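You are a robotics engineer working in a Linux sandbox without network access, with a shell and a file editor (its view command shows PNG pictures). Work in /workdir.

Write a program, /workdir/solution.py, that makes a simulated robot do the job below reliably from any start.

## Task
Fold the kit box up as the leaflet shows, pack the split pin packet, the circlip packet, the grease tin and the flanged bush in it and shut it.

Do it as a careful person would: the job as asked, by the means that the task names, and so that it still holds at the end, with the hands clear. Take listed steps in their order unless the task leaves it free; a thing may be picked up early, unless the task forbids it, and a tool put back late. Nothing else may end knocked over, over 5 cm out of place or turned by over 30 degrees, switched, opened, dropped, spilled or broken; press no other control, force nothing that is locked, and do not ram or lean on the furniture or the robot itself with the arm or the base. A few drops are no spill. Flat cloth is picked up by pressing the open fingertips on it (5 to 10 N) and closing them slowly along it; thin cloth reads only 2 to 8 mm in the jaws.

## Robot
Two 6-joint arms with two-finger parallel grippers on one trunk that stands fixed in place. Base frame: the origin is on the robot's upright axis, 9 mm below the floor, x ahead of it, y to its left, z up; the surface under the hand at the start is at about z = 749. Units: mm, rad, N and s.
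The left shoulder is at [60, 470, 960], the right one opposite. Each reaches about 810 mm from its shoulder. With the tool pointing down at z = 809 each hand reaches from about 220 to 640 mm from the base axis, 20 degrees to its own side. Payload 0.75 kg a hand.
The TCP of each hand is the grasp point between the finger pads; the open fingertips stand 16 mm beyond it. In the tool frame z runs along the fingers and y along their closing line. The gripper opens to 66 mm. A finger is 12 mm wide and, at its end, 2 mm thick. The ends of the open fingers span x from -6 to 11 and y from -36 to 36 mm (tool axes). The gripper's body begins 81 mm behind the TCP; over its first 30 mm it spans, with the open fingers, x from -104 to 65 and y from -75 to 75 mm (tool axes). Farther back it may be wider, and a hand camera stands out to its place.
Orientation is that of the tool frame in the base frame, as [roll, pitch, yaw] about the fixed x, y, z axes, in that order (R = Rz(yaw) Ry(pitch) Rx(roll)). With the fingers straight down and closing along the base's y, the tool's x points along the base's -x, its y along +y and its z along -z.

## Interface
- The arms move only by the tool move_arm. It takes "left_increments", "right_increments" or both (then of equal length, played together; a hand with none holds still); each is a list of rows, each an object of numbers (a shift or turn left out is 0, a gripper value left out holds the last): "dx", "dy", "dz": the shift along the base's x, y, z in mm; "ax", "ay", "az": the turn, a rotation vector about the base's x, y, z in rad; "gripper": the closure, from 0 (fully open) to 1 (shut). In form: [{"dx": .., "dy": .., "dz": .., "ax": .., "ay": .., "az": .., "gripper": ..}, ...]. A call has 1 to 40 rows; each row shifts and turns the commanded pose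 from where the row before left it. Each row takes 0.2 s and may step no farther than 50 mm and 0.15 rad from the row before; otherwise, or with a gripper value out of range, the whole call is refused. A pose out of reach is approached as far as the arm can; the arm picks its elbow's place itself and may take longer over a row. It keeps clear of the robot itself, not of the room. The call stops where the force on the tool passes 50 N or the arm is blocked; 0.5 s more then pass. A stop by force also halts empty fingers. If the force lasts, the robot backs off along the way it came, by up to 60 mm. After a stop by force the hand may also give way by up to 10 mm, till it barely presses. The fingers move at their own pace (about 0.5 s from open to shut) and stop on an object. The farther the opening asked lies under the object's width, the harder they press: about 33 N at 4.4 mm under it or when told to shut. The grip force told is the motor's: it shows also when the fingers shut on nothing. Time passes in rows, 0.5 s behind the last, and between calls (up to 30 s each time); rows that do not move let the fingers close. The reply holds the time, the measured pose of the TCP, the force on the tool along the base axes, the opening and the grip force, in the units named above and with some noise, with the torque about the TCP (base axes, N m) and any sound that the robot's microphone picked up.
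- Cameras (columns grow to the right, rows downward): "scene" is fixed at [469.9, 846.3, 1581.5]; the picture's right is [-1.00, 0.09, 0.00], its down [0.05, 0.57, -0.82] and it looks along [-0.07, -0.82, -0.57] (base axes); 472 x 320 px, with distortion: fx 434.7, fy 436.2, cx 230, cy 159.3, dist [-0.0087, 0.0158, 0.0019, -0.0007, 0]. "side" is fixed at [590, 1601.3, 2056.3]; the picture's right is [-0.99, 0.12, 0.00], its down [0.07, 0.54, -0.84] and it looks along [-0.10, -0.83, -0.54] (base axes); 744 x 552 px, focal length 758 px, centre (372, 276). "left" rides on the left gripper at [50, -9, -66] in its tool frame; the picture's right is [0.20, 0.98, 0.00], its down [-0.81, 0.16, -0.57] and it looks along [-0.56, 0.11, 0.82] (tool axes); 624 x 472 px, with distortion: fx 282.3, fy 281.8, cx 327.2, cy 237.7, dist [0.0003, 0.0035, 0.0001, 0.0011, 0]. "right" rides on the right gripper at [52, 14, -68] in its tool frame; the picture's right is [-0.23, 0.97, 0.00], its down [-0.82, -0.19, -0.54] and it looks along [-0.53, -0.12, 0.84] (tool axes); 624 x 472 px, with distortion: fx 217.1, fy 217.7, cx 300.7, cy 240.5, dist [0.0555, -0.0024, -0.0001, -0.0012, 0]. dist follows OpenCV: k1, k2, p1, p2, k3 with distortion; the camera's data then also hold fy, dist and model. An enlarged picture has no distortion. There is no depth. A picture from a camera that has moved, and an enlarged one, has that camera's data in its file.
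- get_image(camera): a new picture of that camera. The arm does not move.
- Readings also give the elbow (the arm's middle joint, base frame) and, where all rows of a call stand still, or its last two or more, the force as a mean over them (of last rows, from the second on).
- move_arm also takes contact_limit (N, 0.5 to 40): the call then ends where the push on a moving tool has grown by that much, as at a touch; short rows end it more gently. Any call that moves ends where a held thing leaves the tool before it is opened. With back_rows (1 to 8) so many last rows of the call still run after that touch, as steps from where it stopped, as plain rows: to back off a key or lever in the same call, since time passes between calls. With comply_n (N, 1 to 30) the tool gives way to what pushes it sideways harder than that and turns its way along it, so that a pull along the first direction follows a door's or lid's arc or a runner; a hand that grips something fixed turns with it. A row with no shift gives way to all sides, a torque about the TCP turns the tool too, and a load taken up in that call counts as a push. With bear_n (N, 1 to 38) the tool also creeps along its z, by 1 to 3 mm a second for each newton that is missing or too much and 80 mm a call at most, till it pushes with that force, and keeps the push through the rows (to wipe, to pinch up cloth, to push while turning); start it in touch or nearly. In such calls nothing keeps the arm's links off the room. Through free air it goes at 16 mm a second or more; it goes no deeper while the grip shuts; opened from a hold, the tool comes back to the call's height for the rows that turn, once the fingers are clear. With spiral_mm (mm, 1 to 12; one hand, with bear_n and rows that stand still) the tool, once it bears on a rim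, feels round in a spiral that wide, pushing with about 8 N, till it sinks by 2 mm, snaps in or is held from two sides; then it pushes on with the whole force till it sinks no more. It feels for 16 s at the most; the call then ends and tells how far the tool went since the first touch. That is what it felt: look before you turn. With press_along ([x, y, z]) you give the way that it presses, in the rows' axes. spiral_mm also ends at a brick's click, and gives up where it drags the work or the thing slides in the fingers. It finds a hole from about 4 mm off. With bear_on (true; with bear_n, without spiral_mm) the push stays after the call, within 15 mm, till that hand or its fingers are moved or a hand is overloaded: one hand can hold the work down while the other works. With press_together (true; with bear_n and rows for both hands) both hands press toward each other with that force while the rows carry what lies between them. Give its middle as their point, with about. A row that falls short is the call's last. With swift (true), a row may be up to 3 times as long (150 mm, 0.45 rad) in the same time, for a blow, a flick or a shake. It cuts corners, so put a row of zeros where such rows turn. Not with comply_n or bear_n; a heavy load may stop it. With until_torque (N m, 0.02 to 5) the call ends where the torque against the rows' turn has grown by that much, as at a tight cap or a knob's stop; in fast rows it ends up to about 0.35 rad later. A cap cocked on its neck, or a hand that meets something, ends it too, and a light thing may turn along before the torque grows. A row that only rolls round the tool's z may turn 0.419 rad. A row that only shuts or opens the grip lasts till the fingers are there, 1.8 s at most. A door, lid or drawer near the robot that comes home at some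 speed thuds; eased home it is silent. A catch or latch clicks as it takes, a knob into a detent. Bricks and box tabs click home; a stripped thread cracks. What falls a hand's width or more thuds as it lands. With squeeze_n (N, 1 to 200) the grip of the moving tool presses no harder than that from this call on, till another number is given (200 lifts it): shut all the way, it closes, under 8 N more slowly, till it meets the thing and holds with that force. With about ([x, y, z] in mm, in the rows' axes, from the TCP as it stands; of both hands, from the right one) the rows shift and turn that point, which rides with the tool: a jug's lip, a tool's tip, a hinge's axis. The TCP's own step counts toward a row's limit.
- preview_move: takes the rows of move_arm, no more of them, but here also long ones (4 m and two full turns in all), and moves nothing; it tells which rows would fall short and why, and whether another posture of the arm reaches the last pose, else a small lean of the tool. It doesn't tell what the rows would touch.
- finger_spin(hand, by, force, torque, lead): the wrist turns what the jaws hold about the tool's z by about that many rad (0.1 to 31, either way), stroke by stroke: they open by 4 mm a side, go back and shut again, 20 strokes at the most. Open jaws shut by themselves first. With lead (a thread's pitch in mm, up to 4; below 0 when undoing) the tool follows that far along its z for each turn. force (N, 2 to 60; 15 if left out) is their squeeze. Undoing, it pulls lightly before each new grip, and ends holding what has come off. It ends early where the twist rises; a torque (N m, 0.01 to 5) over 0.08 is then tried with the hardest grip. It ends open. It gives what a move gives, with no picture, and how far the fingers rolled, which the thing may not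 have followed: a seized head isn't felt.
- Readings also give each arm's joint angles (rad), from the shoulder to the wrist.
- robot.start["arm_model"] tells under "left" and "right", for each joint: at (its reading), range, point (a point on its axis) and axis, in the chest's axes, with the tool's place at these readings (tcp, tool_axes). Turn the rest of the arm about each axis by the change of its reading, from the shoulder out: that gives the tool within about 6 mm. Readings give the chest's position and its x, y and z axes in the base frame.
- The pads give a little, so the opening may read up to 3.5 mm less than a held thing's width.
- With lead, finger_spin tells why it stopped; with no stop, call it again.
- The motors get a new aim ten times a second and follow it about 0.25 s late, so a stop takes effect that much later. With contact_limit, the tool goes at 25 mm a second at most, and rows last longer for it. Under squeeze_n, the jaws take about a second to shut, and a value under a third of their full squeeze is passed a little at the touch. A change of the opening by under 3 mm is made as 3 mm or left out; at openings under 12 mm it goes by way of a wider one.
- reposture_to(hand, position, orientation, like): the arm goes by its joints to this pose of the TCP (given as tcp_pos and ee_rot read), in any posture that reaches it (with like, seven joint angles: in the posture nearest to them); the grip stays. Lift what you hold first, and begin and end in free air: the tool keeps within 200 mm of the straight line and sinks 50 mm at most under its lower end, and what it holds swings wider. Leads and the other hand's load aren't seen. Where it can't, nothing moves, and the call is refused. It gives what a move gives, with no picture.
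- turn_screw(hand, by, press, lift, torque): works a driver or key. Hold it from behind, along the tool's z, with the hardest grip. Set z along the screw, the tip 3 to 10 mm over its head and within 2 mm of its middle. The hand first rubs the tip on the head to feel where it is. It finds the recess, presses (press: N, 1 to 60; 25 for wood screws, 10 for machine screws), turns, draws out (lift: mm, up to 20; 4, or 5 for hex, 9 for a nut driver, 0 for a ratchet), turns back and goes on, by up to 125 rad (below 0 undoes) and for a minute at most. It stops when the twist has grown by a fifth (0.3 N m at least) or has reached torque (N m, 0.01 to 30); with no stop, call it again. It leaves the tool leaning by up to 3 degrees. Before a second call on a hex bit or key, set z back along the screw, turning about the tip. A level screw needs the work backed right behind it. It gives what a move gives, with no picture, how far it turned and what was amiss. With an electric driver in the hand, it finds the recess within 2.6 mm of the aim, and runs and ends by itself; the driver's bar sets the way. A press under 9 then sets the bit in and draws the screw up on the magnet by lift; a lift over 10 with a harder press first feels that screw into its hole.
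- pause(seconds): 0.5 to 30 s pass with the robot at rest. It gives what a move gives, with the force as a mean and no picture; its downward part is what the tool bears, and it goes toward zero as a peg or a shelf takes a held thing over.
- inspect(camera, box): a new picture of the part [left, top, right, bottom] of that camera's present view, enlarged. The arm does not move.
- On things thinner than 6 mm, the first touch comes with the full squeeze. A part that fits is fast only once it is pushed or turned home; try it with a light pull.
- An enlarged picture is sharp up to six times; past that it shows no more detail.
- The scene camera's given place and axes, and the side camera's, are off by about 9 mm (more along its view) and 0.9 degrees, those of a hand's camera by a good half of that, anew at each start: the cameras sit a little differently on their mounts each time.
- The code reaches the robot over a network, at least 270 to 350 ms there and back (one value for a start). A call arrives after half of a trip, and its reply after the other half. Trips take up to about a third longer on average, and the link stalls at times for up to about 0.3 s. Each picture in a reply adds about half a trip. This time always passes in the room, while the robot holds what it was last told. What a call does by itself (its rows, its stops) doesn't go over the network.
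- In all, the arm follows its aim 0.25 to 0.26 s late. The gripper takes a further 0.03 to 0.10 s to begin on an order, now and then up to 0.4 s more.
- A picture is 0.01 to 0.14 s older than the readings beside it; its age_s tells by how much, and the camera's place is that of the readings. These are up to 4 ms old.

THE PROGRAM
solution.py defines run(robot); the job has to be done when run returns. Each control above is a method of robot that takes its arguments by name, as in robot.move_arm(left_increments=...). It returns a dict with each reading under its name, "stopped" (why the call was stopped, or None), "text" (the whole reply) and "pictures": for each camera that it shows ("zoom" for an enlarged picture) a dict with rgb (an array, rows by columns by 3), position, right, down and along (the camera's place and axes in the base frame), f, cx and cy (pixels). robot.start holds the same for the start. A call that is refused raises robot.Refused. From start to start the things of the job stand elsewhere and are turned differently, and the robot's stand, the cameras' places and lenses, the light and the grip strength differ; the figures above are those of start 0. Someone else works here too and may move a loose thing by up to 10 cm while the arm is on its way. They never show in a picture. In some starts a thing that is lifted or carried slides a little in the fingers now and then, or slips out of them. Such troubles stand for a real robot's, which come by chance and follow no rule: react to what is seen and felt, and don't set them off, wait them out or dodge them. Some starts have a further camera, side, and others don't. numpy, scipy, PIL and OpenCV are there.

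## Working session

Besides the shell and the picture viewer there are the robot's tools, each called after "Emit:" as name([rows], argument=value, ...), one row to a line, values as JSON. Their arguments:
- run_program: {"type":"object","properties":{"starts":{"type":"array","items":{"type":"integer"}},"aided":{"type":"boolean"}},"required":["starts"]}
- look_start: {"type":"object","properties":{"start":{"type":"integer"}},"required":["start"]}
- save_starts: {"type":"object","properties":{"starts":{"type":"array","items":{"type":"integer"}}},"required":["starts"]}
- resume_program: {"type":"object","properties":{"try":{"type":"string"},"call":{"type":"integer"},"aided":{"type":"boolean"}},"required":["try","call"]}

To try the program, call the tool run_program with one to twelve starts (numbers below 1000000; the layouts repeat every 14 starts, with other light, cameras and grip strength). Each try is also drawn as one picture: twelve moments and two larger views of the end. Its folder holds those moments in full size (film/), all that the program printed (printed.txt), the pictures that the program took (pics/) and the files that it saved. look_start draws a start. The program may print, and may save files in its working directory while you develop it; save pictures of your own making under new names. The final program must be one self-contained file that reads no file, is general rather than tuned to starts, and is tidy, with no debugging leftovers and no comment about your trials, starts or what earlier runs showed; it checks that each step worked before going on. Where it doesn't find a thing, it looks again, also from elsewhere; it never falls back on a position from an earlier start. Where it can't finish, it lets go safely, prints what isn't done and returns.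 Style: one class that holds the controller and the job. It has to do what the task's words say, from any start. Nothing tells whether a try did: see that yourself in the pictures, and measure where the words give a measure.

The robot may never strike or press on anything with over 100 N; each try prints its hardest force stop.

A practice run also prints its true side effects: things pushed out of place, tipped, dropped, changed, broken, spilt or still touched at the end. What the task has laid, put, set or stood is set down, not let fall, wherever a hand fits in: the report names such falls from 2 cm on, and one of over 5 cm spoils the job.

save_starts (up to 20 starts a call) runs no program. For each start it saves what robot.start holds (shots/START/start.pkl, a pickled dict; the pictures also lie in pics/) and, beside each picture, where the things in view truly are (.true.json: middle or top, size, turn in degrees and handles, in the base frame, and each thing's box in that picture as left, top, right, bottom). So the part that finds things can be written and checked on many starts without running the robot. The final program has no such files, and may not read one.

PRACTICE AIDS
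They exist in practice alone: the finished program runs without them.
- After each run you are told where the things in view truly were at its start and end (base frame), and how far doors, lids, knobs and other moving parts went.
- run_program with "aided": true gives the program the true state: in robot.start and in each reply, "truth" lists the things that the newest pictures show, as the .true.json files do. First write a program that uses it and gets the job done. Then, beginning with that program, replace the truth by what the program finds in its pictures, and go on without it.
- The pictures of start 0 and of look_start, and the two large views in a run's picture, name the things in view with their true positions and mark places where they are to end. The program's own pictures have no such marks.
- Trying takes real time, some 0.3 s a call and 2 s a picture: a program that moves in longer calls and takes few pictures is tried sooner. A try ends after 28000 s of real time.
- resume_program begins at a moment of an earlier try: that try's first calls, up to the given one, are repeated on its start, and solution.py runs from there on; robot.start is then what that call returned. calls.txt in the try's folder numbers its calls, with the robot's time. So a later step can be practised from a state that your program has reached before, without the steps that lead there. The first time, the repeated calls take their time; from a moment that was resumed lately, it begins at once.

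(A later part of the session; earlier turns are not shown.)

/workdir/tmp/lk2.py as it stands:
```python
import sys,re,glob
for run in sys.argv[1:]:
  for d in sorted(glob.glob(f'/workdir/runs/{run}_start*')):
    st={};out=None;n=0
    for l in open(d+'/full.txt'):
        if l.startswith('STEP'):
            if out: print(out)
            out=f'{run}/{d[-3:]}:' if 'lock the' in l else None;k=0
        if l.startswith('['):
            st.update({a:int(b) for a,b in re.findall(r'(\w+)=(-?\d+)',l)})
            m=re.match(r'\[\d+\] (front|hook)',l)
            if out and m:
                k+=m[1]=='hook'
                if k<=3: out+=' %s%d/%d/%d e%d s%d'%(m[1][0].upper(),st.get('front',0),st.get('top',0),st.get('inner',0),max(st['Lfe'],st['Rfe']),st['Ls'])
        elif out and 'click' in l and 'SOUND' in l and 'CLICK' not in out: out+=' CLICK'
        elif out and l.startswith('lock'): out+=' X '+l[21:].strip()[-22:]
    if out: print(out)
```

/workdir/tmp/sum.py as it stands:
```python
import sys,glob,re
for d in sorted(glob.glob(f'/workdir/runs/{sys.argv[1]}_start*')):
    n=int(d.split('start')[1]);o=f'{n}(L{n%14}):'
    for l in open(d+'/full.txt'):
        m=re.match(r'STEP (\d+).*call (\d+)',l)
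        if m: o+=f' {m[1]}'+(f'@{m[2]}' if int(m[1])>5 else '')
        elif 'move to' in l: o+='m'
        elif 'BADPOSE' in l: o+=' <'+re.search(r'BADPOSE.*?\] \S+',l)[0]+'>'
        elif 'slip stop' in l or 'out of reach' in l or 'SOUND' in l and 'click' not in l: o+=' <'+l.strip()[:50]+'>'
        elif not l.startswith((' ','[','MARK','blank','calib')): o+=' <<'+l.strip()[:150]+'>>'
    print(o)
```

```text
truly, parts that move: kit box front wall turns from 90 (shut) to 0 (open) degrees: -0 at the start, -0.4 to 92.1 on the way, 89.4 at the end; kit box left front ear turns from 90 (shut) to 0 (open) degrees: -0 at the start, -14.4 to 137.7 on the way, 89.6 at the end; kit box wall top turns from 90 (shut) to 0 (open) degrees: -0 at the start, -0.2 to 97.5 on the way, 87.6 at the end; kit box right side turns from 90 (shut) to 0 (open) degrees: 0 at the start, 0 to 139 on the way, 89.2 at the end; kit box right front ear turns from 90 (shut) to 0 (open) degrees: -0 at the start, -9.3 to 137.8 on the way, 89.6 at the end; kit box inner wall turns from 90 (shut) to 0 (open) degrees: -0 at the start, -0 to 109 on the way, 91.5 at the end; kit box back wall turns from 90 (shut) to 0 (open) degrees: -0 at the start, -0.9 to 90.4 on the way, 87.4 at the end; kit box left side turns from 90 (shut) to 0 (open) degrees: 0 at the start, 0 to 141.5 on the way, 89.2 at the end
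lock the front wall: the tabs did not click
lock the front wall: the tabs did not click
lock the front wall: the finger is not on the front wall
DONE {'Rbe': 89, 'back': 87, 'lid': 92, 'Rw': 99, 'Lbe': 89, 'Rs': 89, 'Lw': 99, 'top': 88, 'Ls': 89}

start 206: the program ran to its end; ended at 1547 s after 703 calls; force stops 0; side effects: none; picture: runs/087_start206/film.png
truly, at the start (base frame, mm): kit box middle [373.0, -288.0, 734.0], turned -97.0 degrees; split pin packet middle [459.0, 75.0, 745.0], turned -105.0 degrees; kit box inside top [374.0, -288.0, 735.0], turned -97.0 degrees; circlip packet middle [419.0, -6.0, 746.0], turned 93.0 degrees; grease tin middle [335.0, 111.0, 745.0], turned 121.0 degrees; flanged bush middle [297.0, 26.0, 746.0], turned 98.0 degrees; service kit tray middle [373.0, 54.0, 739.0], turned -100.0 degrees; kit box back wall middle [468.0, -299.0, 734.0], turned to -0.0 degrees (shut 90.0, open 0.0); kit box right back ear middle [452.0, -424.0, 734.0], turned to 0.0 degrees (shut 90.0, open 0.0); kit box right side middle [357.0, -413.0, 734.0], turned to 0.0 degrees (shut 90.0, open 0.0); kit box lid middle [558.0, -310.0, 734.0], turned to 0.0 degrees (shut 90.0, open 0.0); kit box front wall middle [277.0, -276.0, 734.0], turned to -0.0 degrees (shut 90.0, open 0.0); kit box left back ear middle [483.0, -174.0, 734.0], turned to 0.0 degrees (shut 90.0, open 0.0); kit box left side middle [388.0, -162.0, 734.0], turned to 0.0 degrees (shut 90.0, open 0.0); kit box right lid wing middle [548.0, -425.0, 734.0], turned to 0.0 degrees (shut 90.0, open 0.0); kit box wall top middle [249.0, -273.0, 734.0], turned to -0.0 degrees (shut 90.0, open 0.0)
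truly, at the end (base frame, mm): kit box middle [320.0, -197.0, 734.0], turned -135.0 degrees; split pin packet middle [287.0, -242.0, 745.0], turned -40.0 degrees; kit box inside top [321.0, -199.0, 735.0], turned -135.0 degrees; circlip packet middle [362.0, -164.0, 745.0], turned 128.0 degrees; grease tin middle [302.0, -182.0, 744.0], turned 179.0 degrees; flanged bush middle [339.0, -222.0, 745.0], turned -43.0 degrees; kit box right back ear middle [315.0, -298.0, 759.0], turned to 89.4 degrees (shut 90.0, open 0.0); kit box back wall middle [371.0, -249.0, 759.0], turned to 87.4 degrees (shut 90.0, open 0.0); kit box lid middle [325.0, -202.0, 783.0], turned to 92.4 degrees (shut 90.0, open 0.0); kit box right lid wing middle [256.0, -266.0, 765.0], turned to 98.6 degrees (shut 90.0, open 0.0); kit box right side middle [247.0, -269.0, 759.0], turned to 89.5 degrees (shut 90.0, open 0.0); kit box left back ear middle [421.0, -194.0, 759.0], turned to 89.4 degrees (shut 90.0, open 0.0); kit box wall top middle [272.0, -148.0, 783.0], turned to 92.3 degrees (shut 90.0, open 0.0); kit box right front ear middle [220.0, -199.0, 759.0], turned to 89.6 degrees (shut 90.0, open 0.0); kit box lid flap middle [278.0, -154.0, 763.0], turned to 87.2 degrees (shut 90.0, open 0.0); kit box left lid wing middle [390.0, -134.0, 765.0], turned to 99.9 degrees (shut 90.0, open 0.0)
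truly, parts that move: kit box back wall turns from 90 (shut) to 0 (open) degrees: -0 at the start, -1 to 90.5 on the way, 87.4 at the end; kit box right back ear turns from 90 (shut) to 0 (open) degrees: 0 at the start, -15.9 to 137.2 on the way, 89.4 at the end; kit box right side turns from 90 (shut) to 0 (open) degrees: 0 at the start, 0 to 141.9 on the way, 89.5 at the end; kit box lid turns from 90 (shut) to 0 (open) degrees: 0 at the start, -1.3 to 92.4 on the way, 92.4 at the end; kit box front wall turns from 90 (shut) to 0 (open) degrees: -0 at the start, -1 to 91.7 on the way, 89.4 at the end; kit box left back ear turns from 90 (shut) to 0 (open) degrees: 0 at the start, -13.3 to 138.5 on the way, 89.4 at the end; kit box left side turns from 90 (shut) to 0 (open) degrees: 0 at the start, 0 to 140.9 on the way, 89.5 at the end; kit box right lid wing turns from 90 (shut) to 0 (open) degrees: 0 at the start, 0 to 172 on the way, 98.6 at the end
DONE {'Rbe': 89, 'back': 87, 'lid': 92, 'Rw': 99, 'Rs': 90, 'Lbe': 89, 'top': 92, 'Rfe': 90, 'flap': 87, 'Lw': 100}

start 207: the program ran to its end; ended at 1532 s after 603 calls; force stops 0; side effects: none; picture: runs/087_start207/film.png
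truly, at the start (base frame, mm): kit box middle [343.0, -208.0, 732.0], turned -101.0 degrees; split pin packet middle [404.0, 72.0, 742.0], turned 59.0 degrees; kit box inside top [345.0, -208.0, 733.0], turned -101.0 degrees; circlip packet middle [377.0, -19.0, 744.0], turned -24.0 degrees; grease tin middle [310.0, 97.0, 743.0], turned 131.0 degrees; flanged bush middle [276.0, 2.0, 743.0], turned 149.0 degrees; service kit tray middle [333.0, 55.0, 737.0], turned -103.0 degrees; kit box back wall middle [438.0, -226.0, 732.0], turned to -0.0 degrees (shut 90.0, open 0.0); kit box front wall middle [248.0, -190.0, 732.0], turned to -0.0 degrees (shut 90.0, open 0.0); kit box right side middle [320.0, -332.0, 732.0], turned to 0.0 degrees (shut 90.0, open 0.0); kit box left side middle [366.0, -84.0, 732.0], turned to 0.0 degrees (shut 90.0, open 0.0); kit box left front ear middle [271.0, -66.0, 732.0], turned to -0.0 degrees (shut 90.0, open 0.0); kit box wall top middle [221.0, -185.0, 732.0], turned to -0.0 degrees (shut 90.0, open 0.0); kit box right back ear middle [414.0, -350.0, 732.0], turned to 0.0 degrees (shut 90.0, open 0.0); kit box right front ear middle [224.0, -314.0, 732.0], turned to -0.0 degrees (shut 90.0, open 0.0); kit box left back ear middle [460.0, -102.0, 732.0], turned to 0.0 degrees (shut 90.0, open 0.0)
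truly, at the end (base frame, mm): kit box middle [402.0, -161.0, 732.0], turned -172.0 degrees; split pin packet middle [405.0, 77.0, 742.0], turned 60.0 degrees; kit box inside top [403.0, -163.0, 733.0], turned -172.0 degrees; circlip packet middle [379.0, -14.0, 744.0], turned -24.0 degrees; grease tin middle [310.0, 101.0, 743.0], turned 132.0 degrees; flanged bush middle [278.0, 5.0, 743.0], turned 150.0 degrees; kit box right back ear middle [338.0, -244.0, 756.0], turned to 79.0 degrees (shut 90.0, open 0.0); kit box wall top middle [393.0, -93.0, 781.0], turned to 86.9 degrees (shut 90.0, open 0.0); kit box right side middle [301.0, -174.0, 756.0], turned to 89.2 degrees (shut 90.0, open 0.0); kit box left back ear middle [486.0, -224.0, 756.0], turned to 80.1 degrees (shut 90.0, open 0.0); kit box back wall middle [415.0, -256.0, 732.0], turned to 0.0 degrees (shut 90.0, open 0.0); kit box inner wall middle [394.0, -97.0, 757.0], turned to 92.3 degrees (shut 90.0, open 0.0); kit box right front ear middle [321.0, -103.0, 757.0], turned to 89.6 degrees (shut 90.0, open 0.0); kit box front wall middle [393.0, -90.0, 756.0], turned to 89.4 degrees (shut 90.0, open 0.0); kit box left side middle [503.0, -148.0, 756.0], turned to 89.6 degrees (shut 90.0, open 0.0); kit box lid middle [427.0, -347.0, 732.0], turned to -0.0 degrees (shut 90.0, open 0.0)
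truly, parts that move: kit box back wall turns from 90 (shut) to 0 (open) degrees: -0 at the start, -0.7 to 0.6 on the way, 0 at the end; kit box front wall turns from 90 (shut) to 0 (open) degrees: -0 at the start, -1.2 to 91.8 on the way, 89.4 at the end; kit box right side turns from 90 (shut) to 0 (open) degrees: 0 at the start, 0 to 139.4 on the way, 89.2 at the end; kit box left side turns from 90 (shut) to 0 (open) degrees: 0 at the start, 0 to 143.4 on the way, 89.6 at the end; kit box left front ear turns from 90 (shut) to 0 (open) degrees: -0 at the start, -20.2 to 134.2 on the way, 89.6 at the end; kit box wall top turns from 90 (shut) to 0 (open) degrees: -0 at the start, -0.2 to 98.2 on the way, 86.9 at the end; kit box right back ear turns from 90 (shut) to 0 (open) degrees: 0 at the start, -10.1 to 137.2 on the way, 79 at the end; kit box right front ear turns from 90 (shut) to 0 (open) degrees: -0 at the start, -10.1 to 134 on the way, 89.6 at the end
lock the front wall: the finger is not on the front wall
lock the front wall: the finger is not on the front wall
lock the front wall: the finger is not on the front wall
ERROR SystemError('enough') [('run', 7), ('go', 129), ('work', 1198), ('begin', 127)]

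start 208: the program ran to its end; ended at 1602 s after 740 calls; force stops 0; side effects: none; picture: runs/087_start208/film.png
truly, at the start (base frame, mm): kit box middle [314.0, -124.0, 733.0], turned -106.0 degrees; split pin packet middle [493.0, 189.0, 745.0], turned -153.0 degrees; kit box inside top [316.0, -125.0, 734.0], turned -106.0 degrees; circlip packet middle [491.0, 112.0, 744.0], turned 10.0 degrees; grease tin middle [369.0, 119.0, 743.0], turned 94.0 degrees; flanged bush middle [357.0, 216.0, 744.0], turned -6.0 degrees; service kit tray middle [431.0, 165.0, 738.0], turned -92.0 degrees; kit box back wall middle [407.0, -151.0, 733.0], turned to -0.0 degrees (shut 90.0, open 0.0); kit box left side middle [350.0, -3.0, 733.0], turned to 0.0 degrees (shut 90.0, open 0.0); kit box front wall middle [222.0, -97.0, 733.0], turned to -0.0 degrees (shut 90.0, open 0.0); kit box left back ear middle [442.0, -30.0, 733.0], turned to 0.0 degrees (shut 90.0, open 0.0); kit box wall top middle [195.0, -89.0, 733.0], turned to -0.0 degrees (shut 90.0, open 0.0); kit box left front ear middle [256.0, 24.0, 733.0], turned to -0.0 degrees (shut 90.0, open 0.0); kit box right side middle [279.0, -245.0, 733.0], turned to 0.0 degrees (shut 90.0, open 0.0); kit box lid middle [494.0, -177.0, 733.0], turned to 0.0 degrees (shut 90.0, open 0.0); kit box inner wall middle [169.0, -81.0, 733.0], turned to -0.0 degrees (shut 90.0, open 0.0)
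truly, at the end (base frame, mm): kit box middle [318.0, -111.0, 733.0], turned -148.0 degrees; split pin packet middle [274.0, -143.0, 744.0], turned 124.0 degrees; kit box inside top [319.0, -112.0, 734.0], turned -148.0 degrees; circlip packet middle [365.0, -84.0, 743.0], turned -52.0 degrees; grease tin middle [304.0, -88.0, 742.0], turned 172.0 degrees; flanged bush middle [333.0, -137.0, 743.0], turned -131.0 degrees; kit box right back ear middle [291.0, -208.0, 757.0], turned to 89.4 degrees (shut 90.0, open 0.0); kit box back wall middle [356.0, -172.0, 757.0], turned to 87.4 degrees (shut 90.0, open 0.0); service kit tray middle [432.0, 165.0, 738.0], turned -92.0 degrees; kit box right lid wing middle [240.0, -164.0, 764.0], turned to 99.6 degrees (shut 90.0, open 0.0); kit box lid middle [321.0, -117.0, 782.0], turned to 92.0 degrees (shut 90.0, open 0.0); kit box right side middle [231.0, -165.0, 757.0], turned to 89.2 degrees (shut 90.0, open 0.0); kit box left back ear middle [417.0, -129.0, 757.0], turned to 89.4 degrees (shut 90.0, open 0.0); kit box left lid wing middle [399.0, -64.0, 764.0], turned to 99.5 degrees (shut 90.0, open 0.0); kit box wall top middle [281.0, -53.0, 782.0], turned to 89.2 degrees (shut 90.0, open 0.0); kit box right front ear middle [220.0, -91.0, 758.0], turned to 89.6 degrees (shut 90.0, open 0.0)
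truly, parts that move: kit box back wall turns from 90 (shut) to 0 (open) degrees: -0 at the start, -0.7 to 90.5 on the way, 87.4 at the end; kit box left side turns from 90 (shut) to 0 (open) degrees: 0 at the start, 0 to 141.1 on the way, 89.2 at the end; kit box front wall turns from 90 (shut) to 0 (open) degrees: -0 at the start, -1.9 to 91.9 on the way, 89.4 at the end; kit box left back ear turns from 90 (shut) to 0 (open) degrees: 0 at the start, -13.7 to 137.3 on the way, 89.4 at the end; kit box wall top turns from 90 (shut) to 0 (open) degrees: -0 at the start, -0.1 to 98.2 on the way, 89.2 at the end; kit box left front ear turns from 90 (shut) to 0 (open) degrees: -0 at the start, -13.7 to 136.7 on the way, 89.6 at the end; kit box right side turns from 90 (shut) to 0 (open) degrees: 0 at the start, 0 to 141.1 on the way, 89.2 at the end; kit box lid turns from 90 (shut) to 0 (open) degrees: 0 at the start, -1.4 to 92 on the way, 92 at the end
DONE {'Rbe': 89, 'back': 87, 'Rw': 100, 'lid': 92, 'Rs': 89, 'Lbe': 89, 'Lw': 100, 'top': 89, 'Rfe': 90}

start 210: the program ran to its end; ended at 1678 s after 754 calls; force stops 0; side effects: none; picture: runs/087_start210/film.png
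truly, at the start (base frame, mm): kit box middle [269.0, -138.0, 750.0], turned -136.0 degrees; split pin packet middle [563.0, -13.0, 761.0], turned -57.0 degrees; kit box inside top [270.0, -139.0, 752.0], turned -136.0 degrees; circlip packet middle [510.0, -68.0, 761.0], turned -140.0 degrees; grease tin middle [493.0, 52.0, 761.0], turned -48.0 degrees; flanged bush middle [419.0, 29.0, 762.0], turned 90.0 degrees; kit box left front ear middle [292.0, 20.0, 750.0], turned to -0.0 degrees (shut 90.0, open 0.0); kit box lid middle [399.0, -273.0, 750.0], turned to 0.0 degrees (shut 90.0, open 0.0); kit box lid flap middle [458.0, -336.0, 750.0], turned to 0.0 degrees (shut 90.0, open 0.0); kit box left lid wing middle [484.0, -195.0, 750.0], turned to 0.0 degrees (shut 90.0, open 0.0); kit box left side middle [360.0, -51.0, 750.0], turned to 0.0 degrees (shut 90.0, open 0.0); kit box back wall middle [336.0, -207.0, 750.0], turned to -0.0 degrees (shut 90.0, open 0.0); kit box right lid wing middle [317.0, -355.0, 750.0], turned to 0.0 degrees (shut 90.0, open 0.0); service kit tray middle [506.0, 17.0, 755.0], turned -134.0 degrees; kit box left back ear middle [426.0, -120.0, 750.0], turned to 0.0 degrees (shut 90.0, open 0.0); kit box right back ear middle [244.0, -294.0, 750.0], turned to 0.0 degrees (shut 90.0, open 0.0)
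truly, at the end (base frame, mm): kit box middle [312.0, -138.0, 750.0], turned -138.0 degrees; split pin packet middle [364.0, -118.0, 760.0], turned -43.0 degrees; kit box inside top [313.0, -139.0, 752.0], turned -138.0 degrees; circlip packet middle [272.0, -177.0, 760.0], turned -42.0 degrees; grease tin middle [299.0, -121.0, 760.0], turned 22.0 degrees; flanged bush middle [334.0, -169.0, 761.0], turned 6.0 degrees; kit box right back ear middle [302.0, -238.0, 775.0], turned to 89.4 degrees (shut 90.0, open 0.0); kit box back wall middle [360.0, -192.0, 775.0], turned to 87.4 degrees (shut 90.0, open 0.0); kit box right lid wing middle [244.0, -204.0, 781.0], turned to 95.7 degrees (shut 90.0, open 0.0); kit box leaflet middle [428.0, -633.0, 881.0], turned -146.0 degrees; kit box right side middle [236.0, -205.0, 775.0], turned to 89.1 degrees (shut 90.0, open 0.0); kit box lid middle [317.0, -143.0, 800.0], turned to 91.9 degrees (shut 90.0, open 0.0); kit box left back ear middle [413.0, -139.0, 775.0], turned to 89.4 degrees (shut 90.0, open 0.0); kit box wall top middle [266.0, -86.0, 799.0], turned to 87.0 degrees (shut 90.0, open 0.0); kit box lid flap middle [272.0, -93.0, 780.0], turned to 87.6 degrees (shut 90.0, open 0.0); kit box left lid wing middle [385.0, -78.0, 782.0], turned to 98.6 degrees (shut 90.0, open 0.0)
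truly, parts that move: kit box left front ear turns from 90 (shut) to 0 (open) degrees: -0 at the start, -15.7 to 136.6 on the way, 89.6 at the end; kit box lid turns from 90 (shut) to 0 (open) degrees: 0 at the start, -1.3 to 91.9 on the way, 91.9 at the end; kit box lid flap turns from 90 (shut) to 0 (open) degrees: 0 at the start, 0 to 108.3 on the way, 87.6 at the end; kit box left lid wing turns from 90 (shut) to 0 (open) degrees: 0 at the start, 0 to 172 on the way, 98.6 at the end; kit box left side turns from 90 (shut) to 0 (open) degrees: 0 at the start, 0 to 141.8 on the way, 89.1 at the end; kit box back wall turns from 90 (shut) to 0 (open) degrees: -0 at the start, -0.5 to 90.5 on the way, 87.4 at the end; kit box right lid wing turns from 90 (shut) to 0 (open) degrees: 0 at the start, 0 to 172 on the way, 95.7 at the end; kit box left back ear turns from 90 (shut) to 0 (open) degrees: 0 at the start, -15.7 to 137.8 on the way, 89.4 at the end
DONE {'Rbe': 89, 'back': 87, 'Rw': 96, 'Rs': 89, 'lid': 92, 'Lbe': 89, 'Rfe': 90, 'top': 87, 'flap': 88, 'Lw': 99}
```

```bash
cd /workdir; python tmp/sum.py 087; python tmp/lk2.py 087
```

```text
167(L13): 0 1 2m 3m 4 5m 6@266 7@300m 8@374m 9@435 9@453 10@497 11@556 12@593 13@615 14@637 15@660m <<DONE {'Rbe': 89, 'lid': 92, 'Rw': 99, 'back': 87, 'Rs': 89, 'Lbe': 89, 'top': 91, 'Rfe': 90, 'flap': 87, 'inner': 88}>>
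197(L1): 0mmm 1 2m 3 4 5m 6@304 7@338 9@394m 10@445 11@501 12@537 13@560 14@583 15@607 <<DONE {'Rbe': 89, 'Rw': 96, 'lid': 92, 'back': 87, 'Rs': 89, 'Lbe': 89, 'top': 92, 'Rfe': 90, 'flap': 88, 'inner': 87}>>
199(L3): 0mm 1 2m 3 4 5m 6@267 7@299 <BADPOSE [ 3.9 -0. ] 0.5> 8@354 9@400 10@445m 10@481 11@526 12@566 13@589m 14@632m 15@677 <<DONE {'Rbe': 89, 'back': 88, 'Rw': 98, 'Rs': 89, 'lid': 93, 'Lbe': 89, 'Rfe': 90, 'top': 87, 'flap': 87, 'Lw': 99}>>
201(L5): 0m 1 2 3 4 5m 6@249 7@280 8@334 9@376 10@420m 11@483 12@523m 13@565 14@594m 15@639 <<DONE {'Rbe': 89, 'back': 87, 'Lbe': 89, 'lid': 92, 'Rw': 99, 'Rs': 89, 'Lw': 100, 'Ls': 89}>>
203(L7): 0 1m 2m 3 4 5m 6@268m 7@313m <<lock the front wall: the front wall is not up>> 7@367 <<lock the front wall: a move was stopped in row 7 (right hand): the force on the tool passed its limit at 50 N>> 7@420m <<lock the front wall: a move was stopped in row 5 (right hand): the force on the tool passed its limit at 60 N>> 7@489m <<lock the front wall: a move was stopped in row 4 (right hand): the force on the tool passed its limit at 66 N>> 7@554m <<lock the front wall: the tabs did not click>> 7@664 <<ERROR SystemError('enough') [('run', 7), ('go', 129), ('work', 1198), ('begin', 127)]>>
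205(L9): 0mm 1 2 3 4 5m 6@294 7@325 <slip stop 13> <<lock the front wall: the tabs did not click>> 7@424 <slip stop 11> <slip stop 5> <<lock the front wall: the tabs did not click>> 7@523mm <<lock the front wall: the finger is not on the front wall>> 7@578 <slip stop 13> 9@631 10@683m 10@715 11@759 <slip stop 12> 12@801 13@831 14@861 14@872 14@885 14@894 15@927 <<DONE {'Rbe': 89, 'back': 87, 'lid': 92, 'Rw': 99, 'Lbe': 89, 'Rs': 89, 'Lw': 99, 'top': 88, 'Ls': 89}>>
206(L10): 0 1 2m 3 4 5m 6@247 7@280m 8@350m 9@411 10@456 11@514 12@549 13@577 14@601 15@625 <<DONE {'Rbe': 89, 'back': 87, 'lid': 92, 'Rw': 99, 'Rs': 90, 'Lbe': 89, 'top': 92, 'Rfe': 90, 'flap': 87, 'Lw': 100}>>
207(L11): 0 1m 2m 3 4m 5m 6@286m 7@331m <out of reach left> <<lock the front wall: the left hand cannot reach>> 7@418 <<lock the front wall: the finger is not on the front wall>> 7@459m <<lock the front wall: the finger is not on the front wall>> 7@509m <<lock the front wall: the finger is not on the front wall>> 7@558m <<lock the front wall: the finger is not on the front wall>> 7@603 <<ERROR SystemError('enough') [('run', 7), ('go', 129), ('work', 1198), ('begin', 127)]>>
208(L12): 0mm 1 2 3m 4 5 6@270 7@305 8@363 9@406m 10@463 11@523 12@560m 13@604 14@632 15@661 <<DONE {'Rbe': 89, 'back': 87, 'Rw': 100, 'lid': 92, 'Rs': 89, 'Lbe': 89, 'Lw': 100, 'top': 89, 'Rfe': 90}>>
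210(L0): 0mm 1 2m 3 4 5m 6@316 7@353 <slip stop 1> 9@410m 10@471 10@500 11@551 12@586 13@614 14@643 15@673 <<DONE {'Rbe': 89, 'back': 87, 'Rw': 96, 'Rs': 89, 'lid': 92, 'Lbe': 89, 'Rfe': 90, 'top': 87, 'flap': 88, 'Lw': 99}>>
087/167: F31/46/4 e80 s84 F92/49/8 e101 s80 F88/55/8 e96 s80 F88/55/8 e96 s80 H91/77/15 e101 s88 H91/86/13 e95 s88 H91/96/52 e90 s90 CLICK
087/197: F24/50/3 e80 s87 F92/53/8 e102 s82 F88/58/8 e98 s82 F88/58/8 e98 s82 H88/86/11 e98 s89 H90/92/11 e98 s89 H90/98/49 e92 s89 CLICK
087/199: F22/50/3 e80 s84 F92/58/5 e104 s81 F90/60/5 e101 s81 F90/60/5 e101 s81 H90/82/14 e102 s89 H90/93/11 e94 s89 H90/98/52 e91 s89 CLICK
087/201: F22/62/3 e79 s85 F92/62/5 e106 s82 F89/68/5 e102 s82 F89/68/5 e102 s82 H86/89/10 e98 s89 H90/93/10 e93 s89 H90/97/52 e90 s89 CLICK
087/203: F28/54/4 e79 s85 F92/50/12 e100 s81 F89/56/6 e96 s81 F48/33/1 e80 s81 X e front wall is not up
087/203: F77/36/1 e86 s77 F98/66/4 e145 s77 F96/63/4 e126 s75 F96/63/4 e126 s75 H96/61/12 e130 s77 X ssed its limit at 50 N
087/203: F73/35/2 e85 s76 F95/61/3 e119 s78 F95/61/3 e119 s78 F95/61/3 e119 s78 H95/63/14 e123 s80 H95/66/14 e123 s80 X ssed its limit at 60 N
087/203: F73/39/8 e86 s83 F95/66/8 e142 s80 F95/66/8 e127 s80 F95/66/8 e127 s80 H95/63/17 e127 s80 H95/65/17 e129 s82 X ssed its limit at 66 N
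087/203: F74/40/8 e87 s82 F92/59/15 e100 s82 F92/59/15 e100 s82 F92/61/15 e100 s82 H92/67/30 e98 s86 H92/72/30 e97 s86 H92/92/54 e93 s90 X the tabs did not click
087/203:
087/205: F27/59/1 e80 s84 F92/59/8 e104 s82 F92/64/8 e104 s82 F92/64/8 e104 s82 H92/77/15 e104 s88 H92/84/15 e102 s90 H90/97/52 e90 s90 X the tabs did not click
087/205: F72/64/38 e97 s84 F89/62/38 e116 s87 F85/65/38 e106 s87 F85/65/38 e106 s87 H85/69/35 e106 s87 H84/76/30 e104 s89 H88/79/72 e89 s89 X the tabs did not click
087/205: F91/70/107 e90 s89 F91/57/64 e90 s89 F72/53/59 e87 s86 X  not on the front wall
087/205: F70/53/55 e102 s84 F92/53/49 e126 s88 F88/53/49 e120 s86 F88/53/49 e120 s86 H88/53/49 e117 s86 H86/57/65 e89 s86 H89/62/90 e91 s86 CLICK
087/206: F22/54/3 e80 s84 F92/62/5 e104 s82 F89/65/5 e100 s82 F89/65/5 e100 s82 H89/84/12 e100 s88 H91/92/12 e94 s88 H91/98/51 e92 s90 CLICK
087/207: F27/41/4 e78 s85 F92/48/8 e99 s80 F90/50/8 e97 s80 F90/50/8 e97 s80 H90/85/13 e97 s89 H90/97/11 e90 s89 H90/97/52 e90 s89 CLICK X left hand cannot reach
087/207: F90/90/89 e90 s89 F90/90/89 e90 s89 F90/90/89 e90 s89 X  not on the front wall
087/207: F90/90/89 e90 s89 F90/90/89 e90 s89 F90/90/89 e90 s89 X  not on the front wall
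087/207: F90/88/91 e90 s89 F90/88/91 e90 s89 F90/88/91 e90 s89 X  not on the front wall
087/207: F90/88/91 e90 s89 F90/87/91 e90 s89 F90/87/91 e90 s89 X  not on the front wall
087/207:
087/208: F26/58/3 e80 s84 F92/65/6 e105 s84 F92/67/6 e105 s84 F92/67/6 e105 s84 H92/82/13 e105 s89 H92/90/10 e90 s89 H92/98/50 e90 s89 CLICK
087/210: F26/57/1 e80 s84 F92/61/7 e105 s82 F89/65/7 e102 s82 F89/65/7 e102 s82 H91/73/20 e106 s87 H91/83/20 e99 s87 H91/97/52 e92 s90 CLICK
```

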